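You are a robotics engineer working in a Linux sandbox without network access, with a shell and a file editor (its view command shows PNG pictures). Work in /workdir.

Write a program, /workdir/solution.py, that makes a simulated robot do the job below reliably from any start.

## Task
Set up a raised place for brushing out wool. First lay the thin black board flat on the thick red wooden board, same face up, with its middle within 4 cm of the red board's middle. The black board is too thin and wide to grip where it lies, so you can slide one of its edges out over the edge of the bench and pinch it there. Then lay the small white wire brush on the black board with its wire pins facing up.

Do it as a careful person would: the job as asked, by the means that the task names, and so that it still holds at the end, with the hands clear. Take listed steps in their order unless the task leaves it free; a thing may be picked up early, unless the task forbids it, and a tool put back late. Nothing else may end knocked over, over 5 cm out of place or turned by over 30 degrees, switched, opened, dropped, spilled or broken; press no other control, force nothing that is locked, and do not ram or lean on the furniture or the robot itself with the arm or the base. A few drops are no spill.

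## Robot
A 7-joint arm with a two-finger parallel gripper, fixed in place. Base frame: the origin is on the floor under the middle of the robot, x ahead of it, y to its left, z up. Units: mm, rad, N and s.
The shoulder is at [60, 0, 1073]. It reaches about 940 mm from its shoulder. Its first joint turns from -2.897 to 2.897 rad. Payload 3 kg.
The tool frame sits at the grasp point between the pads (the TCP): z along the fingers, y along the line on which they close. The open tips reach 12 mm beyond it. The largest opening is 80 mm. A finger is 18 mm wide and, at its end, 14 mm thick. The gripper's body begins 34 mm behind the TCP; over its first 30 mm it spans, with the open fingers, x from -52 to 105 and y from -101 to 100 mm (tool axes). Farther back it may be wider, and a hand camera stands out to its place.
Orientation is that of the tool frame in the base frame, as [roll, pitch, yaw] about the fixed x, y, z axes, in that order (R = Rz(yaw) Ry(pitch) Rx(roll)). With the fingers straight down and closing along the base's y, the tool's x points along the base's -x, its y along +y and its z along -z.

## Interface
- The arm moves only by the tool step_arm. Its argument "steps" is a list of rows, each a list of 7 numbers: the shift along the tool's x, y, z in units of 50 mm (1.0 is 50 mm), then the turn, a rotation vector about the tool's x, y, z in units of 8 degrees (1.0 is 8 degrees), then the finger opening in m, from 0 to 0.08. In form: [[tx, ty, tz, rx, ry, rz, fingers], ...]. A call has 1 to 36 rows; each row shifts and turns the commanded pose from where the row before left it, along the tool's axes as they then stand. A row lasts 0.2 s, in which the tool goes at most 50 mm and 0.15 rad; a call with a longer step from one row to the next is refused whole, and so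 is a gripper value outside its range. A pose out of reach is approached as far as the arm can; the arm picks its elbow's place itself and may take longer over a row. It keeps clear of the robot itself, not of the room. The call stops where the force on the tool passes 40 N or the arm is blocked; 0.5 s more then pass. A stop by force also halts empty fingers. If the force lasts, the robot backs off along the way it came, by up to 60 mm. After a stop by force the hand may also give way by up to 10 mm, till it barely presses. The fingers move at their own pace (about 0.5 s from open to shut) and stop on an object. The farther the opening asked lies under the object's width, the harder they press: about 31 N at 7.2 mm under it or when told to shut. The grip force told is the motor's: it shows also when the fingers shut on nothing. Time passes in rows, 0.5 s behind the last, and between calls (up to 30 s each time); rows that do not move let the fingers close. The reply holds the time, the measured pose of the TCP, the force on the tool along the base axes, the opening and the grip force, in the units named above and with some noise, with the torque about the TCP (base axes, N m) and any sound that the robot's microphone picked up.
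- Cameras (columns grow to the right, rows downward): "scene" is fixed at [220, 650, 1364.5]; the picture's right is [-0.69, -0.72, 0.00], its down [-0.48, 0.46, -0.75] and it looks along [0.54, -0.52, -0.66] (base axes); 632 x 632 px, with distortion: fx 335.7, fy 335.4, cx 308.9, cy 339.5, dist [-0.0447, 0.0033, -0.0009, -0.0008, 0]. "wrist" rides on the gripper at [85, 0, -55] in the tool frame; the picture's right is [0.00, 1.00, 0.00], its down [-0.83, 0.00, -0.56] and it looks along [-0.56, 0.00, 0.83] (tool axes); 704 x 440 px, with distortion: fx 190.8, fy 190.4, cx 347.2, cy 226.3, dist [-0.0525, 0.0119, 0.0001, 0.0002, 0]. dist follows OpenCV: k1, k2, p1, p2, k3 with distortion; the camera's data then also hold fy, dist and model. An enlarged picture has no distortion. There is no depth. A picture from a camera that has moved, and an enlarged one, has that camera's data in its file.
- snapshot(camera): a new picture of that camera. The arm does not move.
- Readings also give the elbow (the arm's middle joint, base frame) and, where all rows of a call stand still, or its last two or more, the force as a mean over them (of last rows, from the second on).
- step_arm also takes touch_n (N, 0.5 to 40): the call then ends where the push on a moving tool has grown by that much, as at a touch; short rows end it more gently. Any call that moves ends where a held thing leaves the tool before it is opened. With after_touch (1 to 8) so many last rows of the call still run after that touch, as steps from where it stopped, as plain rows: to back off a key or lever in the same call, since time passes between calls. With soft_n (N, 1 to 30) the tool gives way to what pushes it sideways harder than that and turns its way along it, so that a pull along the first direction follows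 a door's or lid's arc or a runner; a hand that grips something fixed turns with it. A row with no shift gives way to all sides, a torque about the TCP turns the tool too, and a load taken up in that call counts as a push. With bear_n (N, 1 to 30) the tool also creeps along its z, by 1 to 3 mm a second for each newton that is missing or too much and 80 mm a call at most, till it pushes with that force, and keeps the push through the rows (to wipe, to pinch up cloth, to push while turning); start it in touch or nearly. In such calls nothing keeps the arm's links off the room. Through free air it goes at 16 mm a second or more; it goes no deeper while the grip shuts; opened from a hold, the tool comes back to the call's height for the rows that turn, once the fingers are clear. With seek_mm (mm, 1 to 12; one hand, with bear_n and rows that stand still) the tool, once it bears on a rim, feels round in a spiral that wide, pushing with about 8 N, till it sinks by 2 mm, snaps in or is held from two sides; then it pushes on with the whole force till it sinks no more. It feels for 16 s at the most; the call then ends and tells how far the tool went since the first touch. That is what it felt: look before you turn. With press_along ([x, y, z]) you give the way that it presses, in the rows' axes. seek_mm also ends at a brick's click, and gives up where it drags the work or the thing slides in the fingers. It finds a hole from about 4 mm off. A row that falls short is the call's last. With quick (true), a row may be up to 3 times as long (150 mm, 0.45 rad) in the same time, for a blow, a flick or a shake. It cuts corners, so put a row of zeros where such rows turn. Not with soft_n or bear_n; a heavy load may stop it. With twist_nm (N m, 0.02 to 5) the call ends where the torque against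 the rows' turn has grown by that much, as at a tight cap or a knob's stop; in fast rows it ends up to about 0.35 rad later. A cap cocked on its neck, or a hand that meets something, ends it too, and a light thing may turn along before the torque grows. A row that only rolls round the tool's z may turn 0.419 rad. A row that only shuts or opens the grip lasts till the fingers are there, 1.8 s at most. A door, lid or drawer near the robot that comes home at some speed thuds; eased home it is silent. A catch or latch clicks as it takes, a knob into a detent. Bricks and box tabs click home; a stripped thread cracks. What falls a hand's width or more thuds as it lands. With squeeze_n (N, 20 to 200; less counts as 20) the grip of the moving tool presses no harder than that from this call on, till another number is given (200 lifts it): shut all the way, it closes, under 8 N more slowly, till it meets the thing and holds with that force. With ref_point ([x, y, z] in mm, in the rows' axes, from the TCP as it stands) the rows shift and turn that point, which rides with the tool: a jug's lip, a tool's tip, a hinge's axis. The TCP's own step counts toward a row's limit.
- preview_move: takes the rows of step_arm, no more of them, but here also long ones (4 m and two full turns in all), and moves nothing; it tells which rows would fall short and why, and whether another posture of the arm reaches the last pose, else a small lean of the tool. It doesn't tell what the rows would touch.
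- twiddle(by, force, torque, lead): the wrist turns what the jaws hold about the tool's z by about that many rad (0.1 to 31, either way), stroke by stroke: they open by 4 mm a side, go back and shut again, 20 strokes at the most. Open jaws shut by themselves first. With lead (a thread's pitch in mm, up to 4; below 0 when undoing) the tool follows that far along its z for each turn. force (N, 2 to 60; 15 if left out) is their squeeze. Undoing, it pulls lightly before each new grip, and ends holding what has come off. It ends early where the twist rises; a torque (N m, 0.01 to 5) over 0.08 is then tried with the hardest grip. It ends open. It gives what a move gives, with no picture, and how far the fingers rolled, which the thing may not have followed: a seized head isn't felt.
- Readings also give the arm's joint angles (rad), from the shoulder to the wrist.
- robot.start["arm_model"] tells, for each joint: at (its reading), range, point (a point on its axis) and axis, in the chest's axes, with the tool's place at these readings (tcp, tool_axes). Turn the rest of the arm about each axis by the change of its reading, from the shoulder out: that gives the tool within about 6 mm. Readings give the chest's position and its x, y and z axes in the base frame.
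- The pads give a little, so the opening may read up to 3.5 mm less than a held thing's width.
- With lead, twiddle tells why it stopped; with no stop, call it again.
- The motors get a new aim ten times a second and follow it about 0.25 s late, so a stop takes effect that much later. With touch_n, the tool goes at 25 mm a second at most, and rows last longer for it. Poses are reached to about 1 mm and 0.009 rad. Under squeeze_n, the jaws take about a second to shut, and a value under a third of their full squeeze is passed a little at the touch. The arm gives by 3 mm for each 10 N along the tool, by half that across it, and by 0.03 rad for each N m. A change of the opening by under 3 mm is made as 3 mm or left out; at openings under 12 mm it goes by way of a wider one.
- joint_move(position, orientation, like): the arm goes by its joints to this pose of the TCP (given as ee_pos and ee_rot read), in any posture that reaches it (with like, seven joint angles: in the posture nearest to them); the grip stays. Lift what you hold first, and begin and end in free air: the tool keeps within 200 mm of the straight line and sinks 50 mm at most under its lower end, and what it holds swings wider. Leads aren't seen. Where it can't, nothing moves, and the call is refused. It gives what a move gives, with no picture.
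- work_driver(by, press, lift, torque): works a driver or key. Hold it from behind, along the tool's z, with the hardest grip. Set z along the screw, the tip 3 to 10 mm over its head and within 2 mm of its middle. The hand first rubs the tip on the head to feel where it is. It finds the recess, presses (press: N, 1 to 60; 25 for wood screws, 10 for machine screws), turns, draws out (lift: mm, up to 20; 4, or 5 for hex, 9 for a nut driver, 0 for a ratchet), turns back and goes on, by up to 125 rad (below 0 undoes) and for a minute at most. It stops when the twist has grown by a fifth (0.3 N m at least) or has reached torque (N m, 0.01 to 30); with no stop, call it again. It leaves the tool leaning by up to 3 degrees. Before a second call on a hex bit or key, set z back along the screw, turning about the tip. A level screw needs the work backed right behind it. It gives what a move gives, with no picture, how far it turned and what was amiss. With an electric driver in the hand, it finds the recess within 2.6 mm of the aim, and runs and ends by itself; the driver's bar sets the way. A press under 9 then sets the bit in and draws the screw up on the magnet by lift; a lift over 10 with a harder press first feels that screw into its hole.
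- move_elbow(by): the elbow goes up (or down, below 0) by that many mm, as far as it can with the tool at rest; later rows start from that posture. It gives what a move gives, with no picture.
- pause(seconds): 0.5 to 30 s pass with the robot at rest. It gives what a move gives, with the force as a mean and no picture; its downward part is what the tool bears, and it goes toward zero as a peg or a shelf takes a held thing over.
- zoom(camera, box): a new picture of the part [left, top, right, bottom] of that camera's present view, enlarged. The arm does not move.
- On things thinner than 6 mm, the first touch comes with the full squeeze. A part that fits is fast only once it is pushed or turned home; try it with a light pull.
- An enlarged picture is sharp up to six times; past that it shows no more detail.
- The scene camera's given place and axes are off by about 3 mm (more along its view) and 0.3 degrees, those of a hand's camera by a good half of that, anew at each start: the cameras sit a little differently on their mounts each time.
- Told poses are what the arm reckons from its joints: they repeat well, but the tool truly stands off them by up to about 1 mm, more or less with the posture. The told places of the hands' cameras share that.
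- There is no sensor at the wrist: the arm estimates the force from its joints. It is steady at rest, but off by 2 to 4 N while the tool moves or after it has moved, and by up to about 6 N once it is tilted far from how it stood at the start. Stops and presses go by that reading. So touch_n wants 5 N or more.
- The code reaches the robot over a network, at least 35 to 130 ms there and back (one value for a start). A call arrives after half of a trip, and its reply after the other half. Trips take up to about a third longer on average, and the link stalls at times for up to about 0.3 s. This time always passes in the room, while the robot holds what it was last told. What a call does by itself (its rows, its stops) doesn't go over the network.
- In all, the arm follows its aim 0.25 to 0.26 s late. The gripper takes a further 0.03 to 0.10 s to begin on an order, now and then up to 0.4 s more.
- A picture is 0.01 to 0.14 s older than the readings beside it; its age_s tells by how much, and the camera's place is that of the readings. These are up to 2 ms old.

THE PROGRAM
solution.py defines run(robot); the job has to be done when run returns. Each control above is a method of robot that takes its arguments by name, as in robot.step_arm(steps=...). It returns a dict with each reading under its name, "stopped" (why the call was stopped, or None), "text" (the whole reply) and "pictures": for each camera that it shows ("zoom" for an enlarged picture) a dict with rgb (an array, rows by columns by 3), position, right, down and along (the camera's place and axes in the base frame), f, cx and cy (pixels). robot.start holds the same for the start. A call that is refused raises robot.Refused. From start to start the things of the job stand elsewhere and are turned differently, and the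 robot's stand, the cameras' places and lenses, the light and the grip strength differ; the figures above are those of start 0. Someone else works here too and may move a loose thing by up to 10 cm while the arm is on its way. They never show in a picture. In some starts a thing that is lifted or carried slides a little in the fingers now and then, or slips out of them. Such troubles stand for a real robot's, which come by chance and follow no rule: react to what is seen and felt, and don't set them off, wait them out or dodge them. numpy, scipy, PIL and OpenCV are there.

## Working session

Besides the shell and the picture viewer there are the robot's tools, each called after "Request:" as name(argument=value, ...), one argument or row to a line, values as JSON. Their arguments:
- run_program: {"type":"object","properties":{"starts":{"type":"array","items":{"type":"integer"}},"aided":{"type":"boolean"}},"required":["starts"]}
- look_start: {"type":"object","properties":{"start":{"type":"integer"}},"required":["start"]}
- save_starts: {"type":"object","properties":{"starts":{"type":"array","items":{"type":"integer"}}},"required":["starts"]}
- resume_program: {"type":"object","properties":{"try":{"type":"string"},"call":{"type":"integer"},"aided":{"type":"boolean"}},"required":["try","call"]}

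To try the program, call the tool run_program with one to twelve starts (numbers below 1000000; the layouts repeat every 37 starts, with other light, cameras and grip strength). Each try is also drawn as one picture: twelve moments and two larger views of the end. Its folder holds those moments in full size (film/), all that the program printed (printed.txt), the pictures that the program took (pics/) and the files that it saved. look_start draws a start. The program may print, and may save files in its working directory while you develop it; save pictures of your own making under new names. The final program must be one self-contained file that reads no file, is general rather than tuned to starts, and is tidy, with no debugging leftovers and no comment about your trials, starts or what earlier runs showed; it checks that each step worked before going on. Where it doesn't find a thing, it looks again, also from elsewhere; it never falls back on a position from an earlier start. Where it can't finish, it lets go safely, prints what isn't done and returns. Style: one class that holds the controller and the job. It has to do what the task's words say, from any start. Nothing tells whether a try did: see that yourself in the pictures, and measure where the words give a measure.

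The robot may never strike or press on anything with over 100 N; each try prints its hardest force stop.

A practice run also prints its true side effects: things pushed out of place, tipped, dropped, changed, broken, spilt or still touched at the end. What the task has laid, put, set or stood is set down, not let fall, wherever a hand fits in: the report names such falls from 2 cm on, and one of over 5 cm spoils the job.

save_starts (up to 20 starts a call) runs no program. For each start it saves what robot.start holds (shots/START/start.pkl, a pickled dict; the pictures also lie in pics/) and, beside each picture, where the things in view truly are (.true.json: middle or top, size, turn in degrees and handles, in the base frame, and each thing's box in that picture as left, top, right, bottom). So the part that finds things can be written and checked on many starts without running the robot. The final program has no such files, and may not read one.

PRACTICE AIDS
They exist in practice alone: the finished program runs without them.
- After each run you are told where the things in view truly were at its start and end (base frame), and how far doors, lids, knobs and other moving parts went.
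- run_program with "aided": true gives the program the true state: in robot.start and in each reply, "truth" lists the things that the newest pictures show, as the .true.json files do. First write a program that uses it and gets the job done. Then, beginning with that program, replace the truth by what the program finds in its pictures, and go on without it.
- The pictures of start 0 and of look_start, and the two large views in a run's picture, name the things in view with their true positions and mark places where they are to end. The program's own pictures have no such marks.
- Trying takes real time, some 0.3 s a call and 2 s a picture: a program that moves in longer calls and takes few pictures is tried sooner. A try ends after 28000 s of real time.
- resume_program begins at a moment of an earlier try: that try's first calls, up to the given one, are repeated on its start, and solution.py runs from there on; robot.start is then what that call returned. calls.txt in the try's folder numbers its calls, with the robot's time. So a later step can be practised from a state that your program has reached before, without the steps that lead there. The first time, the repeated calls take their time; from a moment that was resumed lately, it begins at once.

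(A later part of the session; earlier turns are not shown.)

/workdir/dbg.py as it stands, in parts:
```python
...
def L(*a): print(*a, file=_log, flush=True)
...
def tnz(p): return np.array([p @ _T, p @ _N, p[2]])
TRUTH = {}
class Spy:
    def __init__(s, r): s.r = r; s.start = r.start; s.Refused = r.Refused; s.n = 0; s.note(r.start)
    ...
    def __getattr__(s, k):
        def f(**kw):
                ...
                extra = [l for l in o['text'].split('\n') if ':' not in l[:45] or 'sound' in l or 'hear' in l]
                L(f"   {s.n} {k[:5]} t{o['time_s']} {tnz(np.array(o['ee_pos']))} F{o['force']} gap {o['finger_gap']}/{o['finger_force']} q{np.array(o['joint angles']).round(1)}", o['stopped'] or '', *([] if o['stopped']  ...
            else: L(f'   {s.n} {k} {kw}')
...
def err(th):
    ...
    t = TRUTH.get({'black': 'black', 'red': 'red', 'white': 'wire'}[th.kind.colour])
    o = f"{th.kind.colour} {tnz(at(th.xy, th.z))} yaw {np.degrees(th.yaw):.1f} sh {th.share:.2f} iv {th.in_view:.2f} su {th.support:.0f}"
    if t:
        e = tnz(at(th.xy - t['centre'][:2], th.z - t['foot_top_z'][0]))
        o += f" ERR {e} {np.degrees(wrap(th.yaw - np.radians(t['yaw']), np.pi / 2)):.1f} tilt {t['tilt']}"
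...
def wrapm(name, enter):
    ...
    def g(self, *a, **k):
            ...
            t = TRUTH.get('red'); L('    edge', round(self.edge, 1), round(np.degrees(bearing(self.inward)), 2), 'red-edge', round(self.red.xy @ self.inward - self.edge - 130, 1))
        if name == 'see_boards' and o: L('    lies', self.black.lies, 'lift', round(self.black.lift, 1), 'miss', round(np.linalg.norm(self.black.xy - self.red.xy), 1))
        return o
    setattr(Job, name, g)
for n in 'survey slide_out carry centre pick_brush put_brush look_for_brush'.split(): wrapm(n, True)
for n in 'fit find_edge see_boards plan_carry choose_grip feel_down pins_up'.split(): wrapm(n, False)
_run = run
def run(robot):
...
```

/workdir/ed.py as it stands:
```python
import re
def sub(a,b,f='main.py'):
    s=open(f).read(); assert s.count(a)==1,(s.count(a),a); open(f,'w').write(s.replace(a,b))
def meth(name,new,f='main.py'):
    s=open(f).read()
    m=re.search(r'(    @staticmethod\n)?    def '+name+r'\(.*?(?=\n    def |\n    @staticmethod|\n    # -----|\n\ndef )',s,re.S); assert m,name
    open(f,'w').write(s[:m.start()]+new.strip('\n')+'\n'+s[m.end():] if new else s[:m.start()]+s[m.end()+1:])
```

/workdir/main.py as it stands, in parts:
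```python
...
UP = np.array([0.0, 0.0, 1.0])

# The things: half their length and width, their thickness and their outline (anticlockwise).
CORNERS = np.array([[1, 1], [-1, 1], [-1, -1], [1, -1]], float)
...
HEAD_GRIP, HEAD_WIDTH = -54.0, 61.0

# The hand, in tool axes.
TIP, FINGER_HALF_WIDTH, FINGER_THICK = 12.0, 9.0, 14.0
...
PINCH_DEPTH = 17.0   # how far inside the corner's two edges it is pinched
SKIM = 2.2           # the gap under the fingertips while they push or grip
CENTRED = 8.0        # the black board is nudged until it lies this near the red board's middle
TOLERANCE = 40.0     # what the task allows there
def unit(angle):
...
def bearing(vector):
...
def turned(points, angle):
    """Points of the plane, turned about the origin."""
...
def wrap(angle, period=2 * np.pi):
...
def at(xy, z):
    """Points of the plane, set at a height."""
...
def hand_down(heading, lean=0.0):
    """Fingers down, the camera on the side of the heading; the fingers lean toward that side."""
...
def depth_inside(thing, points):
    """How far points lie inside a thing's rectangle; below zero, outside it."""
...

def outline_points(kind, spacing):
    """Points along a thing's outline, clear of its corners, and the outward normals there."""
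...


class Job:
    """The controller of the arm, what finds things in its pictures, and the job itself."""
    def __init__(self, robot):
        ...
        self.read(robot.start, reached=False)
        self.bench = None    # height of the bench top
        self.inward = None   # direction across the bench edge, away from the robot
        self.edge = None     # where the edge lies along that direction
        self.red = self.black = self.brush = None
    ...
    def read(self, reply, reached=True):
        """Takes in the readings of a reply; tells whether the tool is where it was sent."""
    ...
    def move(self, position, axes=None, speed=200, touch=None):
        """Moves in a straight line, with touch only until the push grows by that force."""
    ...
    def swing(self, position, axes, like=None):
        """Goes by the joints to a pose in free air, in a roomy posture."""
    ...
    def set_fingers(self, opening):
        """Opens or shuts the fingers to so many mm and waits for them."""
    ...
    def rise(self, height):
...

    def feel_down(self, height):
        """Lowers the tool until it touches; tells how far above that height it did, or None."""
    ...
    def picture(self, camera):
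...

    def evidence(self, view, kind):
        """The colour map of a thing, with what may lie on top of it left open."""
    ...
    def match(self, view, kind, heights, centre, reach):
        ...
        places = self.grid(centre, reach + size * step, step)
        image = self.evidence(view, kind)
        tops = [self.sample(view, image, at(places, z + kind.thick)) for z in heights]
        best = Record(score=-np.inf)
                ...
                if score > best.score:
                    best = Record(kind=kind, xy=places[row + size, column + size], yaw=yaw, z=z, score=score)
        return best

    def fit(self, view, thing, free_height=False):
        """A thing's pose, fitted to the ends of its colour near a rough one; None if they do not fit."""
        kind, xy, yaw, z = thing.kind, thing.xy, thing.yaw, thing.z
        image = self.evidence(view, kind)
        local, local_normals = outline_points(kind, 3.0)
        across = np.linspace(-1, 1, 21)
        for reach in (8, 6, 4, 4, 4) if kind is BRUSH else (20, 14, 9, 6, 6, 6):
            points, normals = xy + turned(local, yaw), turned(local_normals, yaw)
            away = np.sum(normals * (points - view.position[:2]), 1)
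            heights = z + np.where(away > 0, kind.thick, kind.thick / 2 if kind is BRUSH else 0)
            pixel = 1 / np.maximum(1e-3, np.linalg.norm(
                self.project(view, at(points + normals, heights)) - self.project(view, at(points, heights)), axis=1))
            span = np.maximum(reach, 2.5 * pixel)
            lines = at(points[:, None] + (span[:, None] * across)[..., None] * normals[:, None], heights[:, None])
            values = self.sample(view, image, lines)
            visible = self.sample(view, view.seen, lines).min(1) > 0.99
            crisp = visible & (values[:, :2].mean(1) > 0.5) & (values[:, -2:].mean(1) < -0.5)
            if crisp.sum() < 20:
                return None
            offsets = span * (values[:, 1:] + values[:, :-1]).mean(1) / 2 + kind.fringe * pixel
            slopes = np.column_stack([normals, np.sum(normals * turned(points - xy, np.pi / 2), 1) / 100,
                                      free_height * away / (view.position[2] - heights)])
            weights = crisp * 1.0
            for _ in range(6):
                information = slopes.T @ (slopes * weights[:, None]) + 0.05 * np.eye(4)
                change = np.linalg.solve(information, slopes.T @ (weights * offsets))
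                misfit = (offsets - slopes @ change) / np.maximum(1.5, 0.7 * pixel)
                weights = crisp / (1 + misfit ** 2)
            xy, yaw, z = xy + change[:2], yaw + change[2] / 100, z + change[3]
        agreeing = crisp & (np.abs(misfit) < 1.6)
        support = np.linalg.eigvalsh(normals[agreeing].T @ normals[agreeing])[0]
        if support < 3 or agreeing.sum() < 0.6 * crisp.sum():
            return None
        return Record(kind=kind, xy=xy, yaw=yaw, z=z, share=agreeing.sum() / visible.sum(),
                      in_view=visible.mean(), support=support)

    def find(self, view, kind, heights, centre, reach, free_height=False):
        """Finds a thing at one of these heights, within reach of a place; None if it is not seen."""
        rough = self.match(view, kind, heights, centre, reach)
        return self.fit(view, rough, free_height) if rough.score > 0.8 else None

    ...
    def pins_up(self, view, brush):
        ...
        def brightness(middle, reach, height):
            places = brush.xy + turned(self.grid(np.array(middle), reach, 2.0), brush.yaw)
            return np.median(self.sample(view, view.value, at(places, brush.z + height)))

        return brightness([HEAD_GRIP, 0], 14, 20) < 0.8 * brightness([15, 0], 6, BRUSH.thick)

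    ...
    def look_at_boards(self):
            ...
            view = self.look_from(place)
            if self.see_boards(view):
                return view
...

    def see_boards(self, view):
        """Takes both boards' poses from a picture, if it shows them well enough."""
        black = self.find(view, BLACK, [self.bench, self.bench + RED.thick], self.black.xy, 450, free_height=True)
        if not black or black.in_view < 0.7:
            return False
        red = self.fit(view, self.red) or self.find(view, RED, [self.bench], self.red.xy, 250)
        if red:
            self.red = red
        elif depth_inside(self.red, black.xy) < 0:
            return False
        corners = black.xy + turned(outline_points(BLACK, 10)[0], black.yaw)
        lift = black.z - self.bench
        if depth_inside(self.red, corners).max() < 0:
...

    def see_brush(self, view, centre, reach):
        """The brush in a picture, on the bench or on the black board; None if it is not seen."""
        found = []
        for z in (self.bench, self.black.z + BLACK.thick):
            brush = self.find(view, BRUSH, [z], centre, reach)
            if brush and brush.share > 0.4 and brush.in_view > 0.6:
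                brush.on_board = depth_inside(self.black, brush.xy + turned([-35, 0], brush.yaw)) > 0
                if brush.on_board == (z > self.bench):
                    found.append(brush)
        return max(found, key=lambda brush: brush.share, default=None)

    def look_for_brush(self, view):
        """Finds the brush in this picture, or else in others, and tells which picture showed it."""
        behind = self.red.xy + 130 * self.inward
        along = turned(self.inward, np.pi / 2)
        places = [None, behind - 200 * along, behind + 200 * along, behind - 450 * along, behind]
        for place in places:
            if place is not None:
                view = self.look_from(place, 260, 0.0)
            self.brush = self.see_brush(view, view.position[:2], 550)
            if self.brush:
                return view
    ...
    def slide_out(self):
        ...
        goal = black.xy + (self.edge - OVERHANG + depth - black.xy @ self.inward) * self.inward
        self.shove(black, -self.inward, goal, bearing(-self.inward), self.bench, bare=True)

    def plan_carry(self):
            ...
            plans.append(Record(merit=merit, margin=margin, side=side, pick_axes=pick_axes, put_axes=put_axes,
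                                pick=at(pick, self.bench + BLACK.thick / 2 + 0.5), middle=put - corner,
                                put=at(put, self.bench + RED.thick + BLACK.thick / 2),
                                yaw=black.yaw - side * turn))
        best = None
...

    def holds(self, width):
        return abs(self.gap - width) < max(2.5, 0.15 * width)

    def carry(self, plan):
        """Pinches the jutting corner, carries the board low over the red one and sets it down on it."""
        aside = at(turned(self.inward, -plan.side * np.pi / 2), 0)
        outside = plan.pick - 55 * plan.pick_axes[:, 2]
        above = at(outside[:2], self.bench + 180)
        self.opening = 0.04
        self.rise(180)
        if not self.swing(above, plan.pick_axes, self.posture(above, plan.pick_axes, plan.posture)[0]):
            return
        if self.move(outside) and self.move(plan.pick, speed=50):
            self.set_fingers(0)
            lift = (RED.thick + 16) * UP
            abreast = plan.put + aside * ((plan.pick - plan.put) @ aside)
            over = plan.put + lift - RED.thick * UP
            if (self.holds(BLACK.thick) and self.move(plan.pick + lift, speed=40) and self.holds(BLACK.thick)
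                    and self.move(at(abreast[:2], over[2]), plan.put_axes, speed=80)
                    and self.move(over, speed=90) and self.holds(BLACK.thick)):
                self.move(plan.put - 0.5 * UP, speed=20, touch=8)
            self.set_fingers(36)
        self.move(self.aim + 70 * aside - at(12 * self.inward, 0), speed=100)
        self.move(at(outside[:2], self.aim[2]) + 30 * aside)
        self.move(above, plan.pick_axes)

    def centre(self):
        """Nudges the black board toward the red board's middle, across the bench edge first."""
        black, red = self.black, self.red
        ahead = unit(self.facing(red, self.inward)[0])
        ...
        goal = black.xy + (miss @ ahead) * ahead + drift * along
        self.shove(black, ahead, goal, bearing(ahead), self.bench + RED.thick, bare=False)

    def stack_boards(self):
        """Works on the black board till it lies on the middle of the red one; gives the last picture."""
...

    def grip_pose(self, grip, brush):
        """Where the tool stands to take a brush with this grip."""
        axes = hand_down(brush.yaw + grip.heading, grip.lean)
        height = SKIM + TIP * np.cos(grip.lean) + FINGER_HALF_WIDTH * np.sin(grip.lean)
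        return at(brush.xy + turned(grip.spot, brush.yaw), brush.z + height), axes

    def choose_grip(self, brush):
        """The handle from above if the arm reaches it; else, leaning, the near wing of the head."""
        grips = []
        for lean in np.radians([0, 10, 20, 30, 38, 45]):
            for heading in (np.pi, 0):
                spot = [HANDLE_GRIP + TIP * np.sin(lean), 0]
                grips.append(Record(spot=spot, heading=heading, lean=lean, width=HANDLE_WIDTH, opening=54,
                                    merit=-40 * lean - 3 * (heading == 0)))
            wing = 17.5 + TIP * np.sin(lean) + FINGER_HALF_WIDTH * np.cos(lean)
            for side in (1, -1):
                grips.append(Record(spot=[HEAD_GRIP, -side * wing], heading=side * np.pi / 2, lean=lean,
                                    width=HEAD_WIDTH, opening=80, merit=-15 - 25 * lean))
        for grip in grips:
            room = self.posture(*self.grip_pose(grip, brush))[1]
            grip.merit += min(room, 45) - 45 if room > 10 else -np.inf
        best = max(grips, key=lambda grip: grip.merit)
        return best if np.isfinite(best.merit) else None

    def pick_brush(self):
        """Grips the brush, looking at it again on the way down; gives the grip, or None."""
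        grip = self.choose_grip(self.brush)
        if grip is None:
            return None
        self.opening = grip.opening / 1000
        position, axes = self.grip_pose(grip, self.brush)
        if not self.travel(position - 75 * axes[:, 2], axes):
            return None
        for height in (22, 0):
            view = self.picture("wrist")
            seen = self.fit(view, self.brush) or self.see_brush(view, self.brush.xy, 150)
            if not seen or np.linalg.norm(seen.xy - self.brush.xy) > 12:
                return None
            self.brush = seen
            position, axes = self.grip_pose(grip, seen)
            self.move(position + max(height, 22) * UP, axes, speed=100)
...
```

View /tmp/m.png

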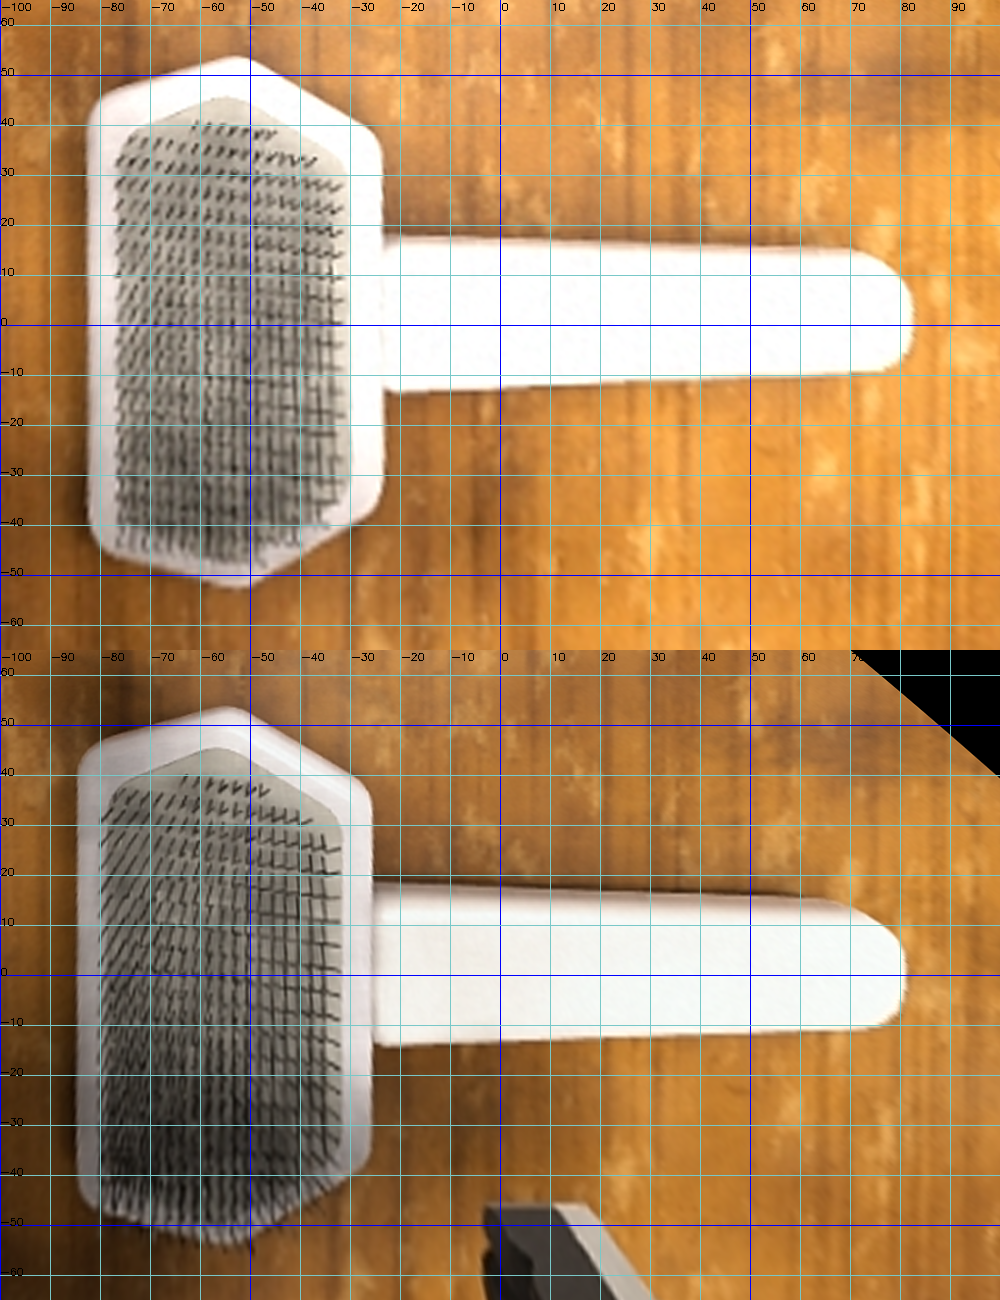

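```bash
cd /workdir && cp main.py main_v1.py && python3 - <<'E'
from ed import *
import re
s=open('main.py').read()
a=s.index('# The things:'); b=s.index('# The hand, in tool axes.')
s=s[:a]+'''# The things: their outline (anticlockwise), centre of weight and thickness, their colour, the colour
# of what may lie on them, and by how many pixels their patch of colour falls short of the outline.
CORNERS = np.array([[1, 1], [-1, 1], [-1, -1], [1, -1]], float)
BLACK = Record(half=np.array([150, 87.5]), outline=CORNERS * [150, 87.5], weight=(0, 0), thick=6,
               colour="black", cover="white", fringe=1.5)
RED = Record(half=np.array([130, 100.0]), outline=CORNERS * [130, 100], weight=(0, 0), thick=18,
             colour="red", cover="black", fringe=0.5)
BRUSH_SIDE = np.array([[85, 7], [74, 12.5], [-24, 15.5], [-24, 37], [-54, 54], [-85, 45]])
BRUSH = Record(outline=np.concatenate([BRUSH_SIDE, BRUSH_SIDE[::-1] * [1, -1]]), weight=(-29, 0), thick=12,
               colour="white", cover=None, fringe=0.0)
PIN_FIELD = np.array([[-31, 33], [-54, 46], [-83, 38], [-83, -38], [-54, -46], [-31, -33]], float)
HEAD_MIDDLE, HEAD_WIDTH = -54.5, 60.5
HANDLE_GRIPS = ((-4, 30.0), (20, 28.8), (45, 27.3))   # places along the handle, and its width there

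'''+s[b:]
open('main.py','w').write(s)

sub('''def outline_points(kind, spacing):''','''def on_thing(thing, points):
    """Where points given in a thing's own axes lie."""
    return thing.xy + turned(points, thing.yaw)


def underside(thing, points):
    """The height of a thing's underside at points of the plane."""
    return thing.z + (points - thing.xy) @ thing.slope


def outline_points(kind, spacing):''')

meth('feel_down','''
    def lower_to(self, height, slack):
        """Lowers the tool gently to a height, or till it touches; tells whether it came within slack of it.

        The force reading is rough, so a touch higher up than that has to come twice.
        """
        target = at(self.aim[:2], height)
        self.move(target, speed=25, touch=6)
        if self.position[2] > height + slack:
            self.move(self.aim + 4 * UP)
            self.move(target, speed=25, touch=6)
        return self.position[2] <= height + slack

    def holds(self, width):
        return abs(self.gap - width) < 3.5
''')
sub('''    def holds(self, width):
        return abs(self.gap - width) < max(2.5, 0.15 * width)

''','')
meth('evidence','''
    def evidence(self, view, kind, covered):
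        """The colour map of a thing; where it shows what may lie on the thing, at least that value."""
        image = view.maps[kind.colour]
        if kind.cover is None:
            return image
        return np.where(image + view.maps[kind.cover] > -1, np.maximum(image, covered), image)
''')
sub("image = self.evidence(view, kind)\n        tops","image = self.evidence(view, kind, 0)\n        tops")
sub('''                    best = Record(kind=kind, xy=places[row + size, column + size], yaw=yaw, z=z, score=score)''',
'''                    best = Record(kind=kind, xy=places[row + size, column + size], yaw=yaw, z=z,
                                  slope=np.zeros(2), score=score)''')
meth('fit','''
    def fit(self, view, thing, free_height=False):
        """A thing's pose, fitted to the ends of its colour near a rough one; None if they do not fit.

        Besides its place and heading, either its height or the fringe of its colour is fitted.
        """
        kind, thing = thing.kind, Record(**vars(thing))
        own, whole = self.evidence(view, kind, -1), self.evidence(view, kind, 1)
        local, local_normals = outline_points(kind, 2.0)
        across, fringe = np.linspace(-1, 1, 21), kind.fringe
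        for reach in (9, 6, 4, 4, 4) if kind is BRUSH else (20, 14, 9, 6, 6, 6):
            points, normals = on_thing(thing, local), turned(local_normals, thing.yaw)
            away = np.sum(normals * (points - view.position[:2]), 1)
            heights = underside(thing, points) + kind.thick * (
                np.where(away > 0, 0.8, 0.4) if kind is BRUSH else away > 0)
            pixel = 1 / np.maximum(1e-3, np.linalg.norm(
                self.project(view, at(points + normals, heights)) - self.project(view, at(points, heights)), axis=1))
            span = np.maximum(reach, 2.5 * pixel)
            lines = at(points[:, None] + (span[:, None] * across)[..., None] * normals[:, None], heights[:, None])
            values, own_values = self.sample(view, whole, lines), self.sample(view, own, lines)
            covered = (own_values.max(1) < 0.3) & (values.max(1) > 0.5) | (values - own_values)[:, -1].astype(bool)
            visible = (self.sample(view, view.seen, lines).min(1) > 0.99) & ~covered
            crisp = visible & (values[:, :2].mean(1) > 0.5) & (values[:, -2:].mean(1) < -0.5)
            if crisp.sum() < 30:
                return None
            offsets = span * (values[:, 1:] + values[:, :-1]).mean(1) / 2 + fringe * pixel
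            slopes = np.column_stack([normals, np.sum(normals * turned(points - thing.xy, np.pi / 2), 1) / 100,
                                      away / (view.position[2] - heights) if free_height else pixel])
            prior = np.diag([0.05, 0.05, 0.05, 0.05 if free_height else 10])
            weights = crisp * 1.0
            for _ in range(6):
                change = np.linalg.solve(slopes.T @ (slopes * weights[:, None]) + prior,
                                         slopes.T @ (weights * offsets))
                misfit = (offsets - slopes @ change) / np.maximum(1.5, 0.7 * pixel)
                weights = crisp / (1 + misfit ** 2)
            thing.xy, thing.yaw = thing.xy + change[:2], thing.yaw + change[2] / 100
            if free_height:
                thing.z += change[3]
            else:
                fringe = np.clip(fringe - change[3], kind.fringe - 1.2, kind.fringe + 1.2)
        agreeing = crisp & (np.abs(misfit) < 1.6)
        thing.share, thing.in_view = agreeing.sum() / visible.sum(), visible.mean()
        thing.support = np.linalg.eigvalsh(normals[agreeing].T @ normals[agreeing])[0]
        thing.fringe = fringe
        return thing if thing.support > 4 and agreeing.sum() > 0.6 * crisp.sum() else None
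''')
meth('is_bare','''
    def rested(self, thing, bases):
        """A thing as it comes to rest at its place: on the bench, flat on a base or leaning on its edge."""
        outline = on_thing(thing, outline_points(thing.kind, 10)[0])
        weight = on_thing(thing, thing.kind.weight)
        rests = [dict(z=self.bench, slope=np.zeros(2), base=None, leans=False)]
        for base in bases:
            top = base.z + base.kind.thick
            local = turned(weight - base.xy, -base.yaw)
            axis = np.argmax(np.abs(local) - base.kind.half)
            outward = np.sign(local[axis]) * unit(base.yaw + axis * np.pi / 2)
            brink = base.xy + base.kind.half[axis] * outward
            if depth_inside(base, weight) > 0:
                rests.append(dict(z=top, slope=np.zeros(2), base=base.kind, leans=False))
            elif depth_inside(base, outline).max() > 3:
                slope = outward * (self.bench - top) / np.max((outline - brink) @ outward)
                rests.append(dict(z=top + (thing.xy - brink) @ slope, slope=slope, base=None, leans=True))
        rest = max(rests, key=lambda rest: rest["z"] + (weight - thing.xy) @ rest["slope"])
        return Record(**{**vars(thing), **rest})

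    def refit(self, view, thing, bases):
        """Fits a thing's pose near a rough one, at the height where it rests there; None if it does not fit."""
        for _ in range(2):
            thing = thing and self.fit(view, self.rested(thing, bases))
        return thing and self.rested(thing, bases)

    def locate(self, view, kind, bases, centre, reach):
        """Finds a thing that rests on the bench or on these bases, within reach of a place; else None."""
        rough = [self.match(view, kind, [z], centre, reach) for z in self.bench + np.array([0, 11, 22])]
        found = [self.refit(view, thing, bases) for thing in rough if thing.score > 0.8]
        found = [thing for thing in found if thing and thing.share > 0.45 and thing.in_view > 0.6]
        return max(found, key=lambda thing: thing.share, default=None)

    def floor(self, points):
        """The height of what lies highest under these points: the bench or one of the boards."""
        return max([self.bench] + [board.z + board.kind.thick for board in (self.red, self.black)
                                   if depth_inside(board, points).max() > -3])
''')
sub("places = brush.xy + turned(self.grid(np.array(middle), reach, 2.0), brush.yaw)\n            return np.median(self.sample(view, view.value, at(places, brush.z + height)))",
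    "places = on_thing(brush, self.grid(np.array(middle), reach, 2.0))\n            return np.median(self.sample(view, view.value, at(places, underside(brush, places) + height)))")
sub("brightness([HEAD_GRIP, 0], 14, 20)","brightness([HEAD_MIDDLE, 0], 14, 20)")
meth('see_boards','''
    def see_boards(self, view):
        """Takes both boards' poses from a picture, if it shows them well enough."""
        self.red.z = self.bench
        red = self.fit(view, self.red)
        if not red or red.share < 0.7:
            red = self.find(view, RED, [self.bench], self.red.xy, 250)
        black = red and self.locate(view, BLACK, [red], self.black.xy, 450)
        if black:
            self.red, self.black = red, black
        return bool(black)
''')
meth('see_brush','''
    def see_brush(self, view, centre, reach):
        """Takes the brush's pose from a picture, if it shows the brush within reach of a place."""
        brush = self.locate(view, BRUSH, [self.red, self.black], centre, reach)
        if brush:
            self.brush = brush
            brush.pins_up = self.pins_up(view, brush)
        return bool(brush)
''')
meth('look_for_brush','''
    def look_for_brush(self, view):
        """Finds the brush in this picture or else in others: of where it was, and of all the bench."""
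        behind = self.red.xy + 130 * self.inward
        along = turned(self.inward, np.pi / 2)
        places = [self.brush.xy - 60 * self.inward] if self.brush else []
        places += [behind + shift * along for shift in (-200, 200, -450, 0)]
        return self.see_brush(view, view.position[:2], 450) or any(
            self.see_brush(self.look_from(place, 260, 0.0), place, 450) for place in places)
''')
meth('shove','''
    def shove(self, direction, goal, goal_heading):
        """Sets both fingertips behind a side of the black board and slides it to a goal and a heading.

        If that side lies on the bench, the tips first feel for the bench.
        """
        heading, depth, _ = self.facing(self.black, direction)
        start = self.black.xy - (depth + FINGER_HALF_WIDTH + 10) * unit(heading)
        end = goal - (depth + FINGER_HALF_WIDTH) * unit(goal_heading)
        axes = self.hand_for_pushing(heading, start)
        height = TIP + (RED.thick if self.black.base else 0)
        self.opening = 0.08
        if not self.travel(at(start, self.bench + height + 70), axes):
            return
        seen = self.fit(self.picture("wrist"), self.black)
        if not seen or np.linalg.norm(seen.xy - self.black.xy) > 8:
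            return
        self.move(at(start, self.bench + height + 26))
        if not self.black.base and start @ self.inward > self.edge + 15:
            if not self.lower_to(self.bench + TIP - 15, 20) and self.position[2] > self.bench + TIP + 10:
                return
            self.bench, self.bench_felt = self.position[2] - TIP, True
            self.move(at(start, self.bench + TIP + SKIM))
        elif not self.lower_to(self.bench + height + SKIM, 1.5):
            return
        end_axes = Rotation.from_rotvec(UP * wrap(goal_heading - heading)).as_matrix() @ axes
        self.move(at(end, self.bench + height + SKIM), end_axes, speed=45)
        self.move(self.aim - at(5 * unit(goal_heading), 0), speed=45)
''')
sub("self.shove(black, -self.inward, goal, bearing(-self.inward), self.bench, bare=True)","self.shove(-self.inward, goal, bearing(-self.inward))")
sub("self.shove(black, ahead, goal, bearing(ahead), self.bench + RED.thick, bare=False)","self.shove(ahead, goal, bearing(ahead))")
sub("        self.bench = None    # height of the bench top\n","        self.bench = None    # height of the bench top\n        self.bench_felt = False\n")
sub("pick=at(pick, self.bench + BLACK.thick / 2 + 0.5), middle=put - corner,\n                                put=at(put, self.bench + RED.thick + BLACK.thick / 2),\n                                yaw=black.yaw - side * turn))",
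    "pick=at(pick, underside(black, pick) + BLACK.thick / 2 + 0.5),\n                                put=at(put, self.bench + RED.thick + BLACK.thick / 2)))")
meth('carry','''
    def carry(self, plan):
        """Pinches the jutting corner, carries the board low over the red one and sets it down on it."""
        aside = at(turned(self.inward, -plan.side * np.pi / 2), 0)
        outside = plan.pick - 55 * plan.pick_axes[:, 2]
        above = at(outside[:2], self.bench + 180)
        self.opening = 0.04
        self.rise(180)
        if not self.swing(above, plan.pick_axes, self.posture(above, plan.pick_axes, plan.posture)[0]):
            return
        if self.move(outside) and self.move(plan.pick, speed=50):
            self.set_fingers(0)
            over = plan.put + CLEARANCE * UP
            lifted = at(plan.pick[:2], over[2])
            abreast = over + aside * ((lifted - over) @ aside)
            if self.bear(BLACK.thick, (lifted, plan.pick_axes, 40), (abreast, plan.put_axes, 80),
                         (over, plan.put_axes, 90)):
                self.lower_to(plan.put[2] - 0.5, 3)
            else:
                self.bear(BLACK.thick, (lifted, plan.pick_axes, 60), (plan.pick, plan.pick_axes, 25))
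            if self.gap > 2:
                self.set_fingers(36)
        self.move(self.aim + 70 * aside - at(12 * self.inward, 0), speed=100)
        self.move(at(outside[:2], self.aim[2]) + 30 * aside)
        self.move(above, plan.pick_axes)
''')
sub('''    def holds(self, width):
        return abs(self.gap - width) < 3.5
''','''    def holds(self, width):
        return abs(self.gap - width) < 3.5

    def bear(self, width, *moves):
        """Makes these moves while the fingers hold a thing of that width; tells whether they did to the end."""
        return all(self.holds(width) and self.move(*move) for move in moves) and self.holds(width)
''')
sub("SKIM = 2.2 ","CLEARANCE = 15.0     # the gap under a carried thing, over the board that it goes onto\nSKIM = 2.2 ")
meth('stack_boards','''
    def lay_board(self):
        """Takes the next step that brings the black board onto the red one."""
        plan = self.bench_felt and self.plan_carry()
        if plan:
            self.carry(plan)
        elif self.black.leans:
            self.centre()
        else:
            self.slide_out()
''')
a=open('main.py').read(); i=a.index('    def grip_pose(')
a=a[:i]+'''    def grip_pose(self, grip, brush):
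        """Where the tool stands to take a brush with this grip, the fingertips just above its underside."""
        spot = on_thing(brush, grip.spot)
        height = SKIM + TIP * np.cos(grip.lean) + FINGER_HALF_WIDTH * np.sin(grip.lean)
        return at(spot, underside(brush, spot) + height), hand_down(brush.yaw + grip.heading, grip.lean)

    def choose_grip(self):
        """Chooses a grip that the arm reaches and the boards leave room for; None if there is none.

        The handle near the head is best. Farther off, the hand leans and takes a wing of the head.
        """
        grips = []
        for lean in np.radians([0, 10, 20, 30, 38, 45]):
            ahead = TIP * np.sin(lean)
            for (place, width), way in product(HANDLE_GRIPS, (1, -1)):
                grips.append(Record(spot=[place + ahead, 0], heading=np.pi * (way < 0), lean=lean, width=width,
                                    opening=54, merit=-0.6 * place - 40 * lean - 3 * (way > 0)))
            for side, way in product((1, -1), (1, -1) if lean == 0 else (1,)):
                spot = [HEAD_MIDDLE, -side * (22 + ahead + FINGER_HALF_WIDTH * np.cos(lean))]
                grips.append(Record(spot=spot, heading=way * side * np.pi / 2, lean=lean, width=HEAD_WIDTH,
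                                    opening=80, merit=-15 - 25 * lean))
        best = None
        for grip in sorted(grips, key=lambda grip: -grip.merit):
            if best and grip.merit < best.merit:
                break
            position, axes = self.grip_pose(grip, self.brush)
            tips = position + at(CORNERS * [FINGER_HALF_WIDTH, grip.opening / 2 + FINGER_THICK], TIP) @ axes.T
            room = self.posture(position, axes)[1]
            grip.merit -= max(0, 45 - room) + 2 * max(0, tips[:, 2].min() - self.floor(tips[:, :2]) - SKIM)
            if room > 10 and tips[:, 2].min() > self.floor(tips[:, :2]) - 2 and (not best or grip.merit > best.merit):
                best = grip
        return best

    def reach_brush(self):
        """Brings the open fingers just above the brush, following it if it is moved; gives the grip, or None."""
        for _ in range(4):
            grip = self.choose_grip()
            if grip is None:
                return None
            self.opening = grip.opening / 1000
            position, axes = self.grip_pose(grip, self.brush)
            if not self.travel(position - 75 * axes[:, 2], axes):
                return None
            for trusted in (True, False):
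                view, expected = self.picture("wrist"), self.brush
                seen = self.refit(view, expected, [self.red, self.black])
                if not seen or seen.share < 0.4 or np.linalg.norm(seen.xy - expected.xy) > (12 if trusted else 6):
                    break
                if not trusted:
                    return grip
                self.brush = seen
                position, axes = self.grip_pose(grip, seen)
                self.move(position + 24 * UP, axes, speed=100)
            self.move(self.aim - 50 * axes[:, 2], speed=100)
            if not self.see_brush(self.picture("wrist"), expected.xy, 150):
                return None
        return None

    def lay_brush(self):
        """Grips the brush, carries it low to the middle of the black board and sets it down there."""
        grip = self.reach_brush()
        if grip is None:
            return
        brush, black = self.brush, self.black
        goal = Record(xy=black.xy, yaw=brush.yaw + wrap(black.yaw - brush.yaw, np.pi),
                      z=black.z + BLACK.thick, slope=np.zeros(2))
        (pick, pick_axes), (put, put_axes) = self.grip_pose(grip, brush), self.grip_pose(grip, goal)
        if self.lower_to(pick[2], 5):
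            self.set_fingers(0)
            lowest = underside(brush, on_thing(brush, BRUSH.outline)).min()
            height = pick[2] + goal.z + CLEARANCE - lowest
            if self.bear(grip.width, (at(pick[:2], height), pick_axes, 60), (at(put[:2], height), put_axes, 110)):
                self.lower_to(put[2] - 1, 4)
            elif self.holds(grip.width):
                self.lower_to(pick[2], 4)
            self.set_fingers(grip.opening)
        self.move(self.aim + 40 * UP, speed=80)

    def brush_is_laid(self):
        outline = on_thing(self.brush, BRUSH.outline)
        return self.brush.base is BLACK and depth_inside(self.black, outline).min() > 3

    # ----------------------------------------------------------------- the job

    def work(self):
        """Looks, takes the step that is due and looks again, till the job is done; tells what is not done."""
        if not self.survey():
            return "neither step, as the boards or the bench edge were not found"
        nudges, undone = 0, "neither step"
        for _ in range(22):
            view = self.look_at_boards()
            if view is None:
                return f"{undone}; the boards are no longer seen"
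            miss = np.linalg.norm(self.black.xy - self.red.xy)
            undone = "the black board is not on the middle of the red board"
            if self.black.base is None:
                self.lay_board()
            elif miss > (CENTRED if nudges < 3 and self.brush is None else TOLERANCE / 2):
                nudges += 1
                self.centre()
            elif not self.look_for_brush(view):
                return "the brush is not laid, as it was not found"
            elif not self.brush.pins_up:
                return "the brush does not lie with its pins up"
            elif self.brush_is_laid():
                return None
            else:
                undone = "the brush does not lie on the black board"
                self.lay_brush()
        return undone


def run(robot):
    undone = Job(robot).work()
    print("Done." if undone is None else f"Not done: {undone}.")
'''
open('main.py','w').write(a)
E
python3 - <<'E'
s=open('/workdir/dbg.py').read()
s=s.replace("""o['stopped'] or '', *([] if o['stopped'] else extra))""","""(o['stopped'] or '')[:60], *([] if o['stopped'] else extra), held(o))""")
s=s.replace("class Spy:","""def held(o):
    if o['finger_force'] < 8: return ''
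    t = TRUTH.get('black' if abs(o['ee_rot'][0]) < 2.2 else 'wire')
    return f"HELD {tnz(np.array(t['centre']))} y{t['yaw']} tilt{t['tilt']} {t['foot_top_z']}" if t else ''
class Spy:""")
s=s.replace("su {th.support:.0f}\"","su {th.support:.0f} fr {th.fringe:.1f}\" + (' LEANS' if th.slope.any() else '')")
s=s.replace("th.z - t['foot_top_z'][0]","th.z + (12.5 if th.kind is BRUSH else th.kind.thick / 2) - t['centre'][2]")
s=s.replace("""L('    lies', self.black.lies, 'lift', round(self.black.lift, 1), 'miss', round(np.linalg.norm(self.black.xy - self.red.xy), 1))""","""L('    RED', err(self.red)); L('    BLACK', err(self.black), 'miss', round(np.linalg.norm(self.black.xy - self.red.xy), 1))
        if name == 'see_brush' and o: L('    BRUSH', err(self.brush), self.brush.pins_up)""")
s=s.replace("'survey slide_out carry centre pick_brush put_brush look_for_brush'","'survey slide_out carry centre reach_brush lay_brush look_for_brush'")
s=s.replace("'fit find_edge see_boards plan_carry choose_grip feel_down pins_up'","'fit find_edge see_boards see_brush plan_carry choose_grip lower_to'")
s=s.replace("_run = run","""_prep = Job.prepare; _cnt = [0]
def prep(self, picture, camera):
    import pickle, copy, inspect
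    if TRUTH:
        why = [f.function for f in inspect.stack()[1:9] if f.function not in ('g', 'picture', 'look_from', '<genexpr>', '<listcomp>')][0]
        st = {k: v for k, v in vars(self).items() if k != 'robot'}
        pic = dict(picture); pic['rgb'] = cv2.imencode('.png', pic['rgb'])[1]
        pickle.dump(dict(pic=pic, camera=camera, why=why, state=st, truth=dict(TRUTH)), open(f'view{_cnt[0]:02d}.pkl', 'wb')); L('   view', _cnt[0], why); _cnt[0] += 1
    return _prep(self, picture, camera)
Job.prepare = prep
_run = run""")
open('/workdir/dbg.py','w').write(s)
E
cd /workdir && cat main.py dbg.py > solution.py && python3 -c "import main" && cat > off.py <<'E'
import importlib, numpy as np, glob, sys, time
import main as M
from util import loadpic, load, N, T
j=M.Job.__new__(M.Job); j.bench=800.; j.gap=80
def view(path):
    p=loadpic(path); 
    z=p['along']*0.83-p['down']*0.56; x=-p['along']*0.56-p['down']*0.83
    x/=np.linalg.norm(x); z/=np.linalg.norm(z)
    j.axes=np.stack([x,p['right'],z],1); j.position=p['position']-j.axes@M.CAMERA
    return j.prepare(p,'wrist')
def th(kind,t,n,yaw,z=800.): return M.Record(kind=kind,xy=(t*T+n*N)[:2],yaw=np.radians(yaw),z=z,slope=np.zeros(2))
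def sh(o): return None if not o else (np.round([o.xy@T[:2],o.xy@N[:2],o.z,np.degrees(o.yaw),o.share,o.in_view,o.support,o.fringe],2).tolist())
for k in '005 008 017 035 038 046 071'.split():
    v=view(f'runs/007_start0/pics/{k}_wrist.png'); j.red=th(M.RED,29.7,619.4,135); j.black=th(M.BLACK,200,600,135)
    t=time.time(); ok=j.see_boards(v); print(k,ok,sh(j.red) if ok else sh(j.fit(v,j.red)),ok and sh(j.black),round(time.time()-t,2))
j.black=th(M.BLACK,25,617,135,818.)
for k in '046 049 053 055'.split():
    v=view(f'runs/007_start0/pics/{k}_wrist.png'); t=time.time()
    ok=j.see_brush(v,v.position[:2],450); print(k,ok and (sh(j.brush),j.brush.pins_up),round(time.time()-t,2))
E
python3 off.py
```

```text
005 True [29.82, 617.48, 800.0, 135.29, 1.0, 1.0, 200.0, 0.67] [347.53, 589.81, 800.0, 135.27, 0.99, 1.0, 172.0, 2.46] 0.17
008 False [31.54, 614.66, 800.0, 135.47, 1.0, 0.24, 52.0, 0.08] False 0.14
017 True [30.08, 617.43, 800.0, 135.26, 1.0, 1.0, 200.0, 0.63] [349.3, 533.94, 800.0, 135.46, 0.97, 0.61, 129.0, 2.6] 0.16
035 True [29.69, 617.76, 800.0, 135.24, 1.0, 0.34, 69.0, 0.71] [36.81, 558.45, 818.0, 125.81, 0.9, 0.85, 151.0, 1.83] 0.15
038 True [25.07, 613.8, 800.0, 134.46, 1.0, 0.23, 40.0, 0.56] [37.3, 558.65, 818.0, 126.01, 0.59, 0.68, 39.0, 1.86] 0.15
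046 True [29.06, 618.25, 800.0, 135.28, 1.0, 0.57, 19.0, 0.46] [25.59, 616.6, 818.0, 135.64, 0.97, 1.0, 172.0, 1.91] 0.15
071 True [29.27, 618.17, 800.0, 135.29, 1.0, 0.61, 21.0, 0.77] [25.71, 616.54, 818.0, 135.59, 0.92, 0.99, 172.0, 2.12] 0.15
046 False 0.2
049 ([264.42, 828.53, 800.0, 315.13, 1.0, 1.0, 85.24, -0.19], np.True_) 0.22
053 ([266.21, 830.66, 800.0, 315.46, 1.0, 1.0, 85.24, 0.1], np.True_) 0.22
055 ([266.54, 831.0, 800.0, 315.19, 0.88, 1.0, 80.81, 0.86], np.True_) 0.25
```

```bash
cd /workdir && python3 - <<'E'
from ed import *
sub('colour="black", cover="white", fringe=1.5)','colour="black", cover=None, fringe=2.0)')
sub('''            visible = (self.sample(view, view.seen, lines).min(1) > 0.99) & ~covered
''','''            in_view = self.sample(view, view.seen, lines).min(1) > 0.99
            visible = in_view & ~covered
''')
sub("agreeing.sum() / visible.sum(), visible.mean()","agreeing.sum() / visible.sum(), in_view.mean()")
E
python3 off.py && cat main.py dbg.py > solution.py
```

```text
005 True [29.82, 617.48, 800.0, 135.29, 1.0, 1.0, 200.0, 0.67] [347.46, 589.8, 800.0, 135.3, 0.99, 1.0, 172.0, 2.52] 0.29
008 False [31.54, 614.66, 800.0, 135.47, 1.0, 0.24, 52.0, 0.08] False 0.24
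017 True [30.08, 617.43, 800.0, 135.26, 1.0, 1.0, 200.0, 0.63] [349.26, 532.61, 800.0, 135.56, 0.97, 1.0, 162.0, 2.08] 0.29
035 True [29.69, 617.76, 800.0, 135.24, 1.0, 0.91, 69.0, 0.71] [36.82, 558.81, 818.0, 125.76, 0.88, 1.0, 159.0, 2.08] 0.28
038 True [25.07, 613.8, 800.0, 134.46, 1.0, 0.52, 40.0, 0.56] [37.15, 558.49, 818.0, 125.94, 0.58, 0.69, 40.0, 2.15] 0.26
046 True [29.06, 618.25, 800.0, 135.28, 1.0, 0.96, 19.0, 0.46] [25.6, 616.58, 818.0, 135.59, 0.99, 1.0, 172.0, 2.04] 0.27
071 True [29.27, 618.17, 800.0, 135.29, 1.0, 1.0, 21.0, 0.77] [25.71, 616.6, 818.0, 135.59, 0.99, 1.0, 172.0, 2.19] 0.26
046 False 0.42
049 ([264.42, 828.53, 800.0, 315.13, 1.0, 1.0, 85.24, -0.19], np.True_) 0.42
053 ([266.21, 830.66, 800.0, 315.46, 1.0, 1.0, 85.24, 0.1], np.True_) 0.51
055 ([266.54, 831.0, 800.0, 315.19, 0.88, 1.0, 80.81, 0.86], np.True_) 0.41
```

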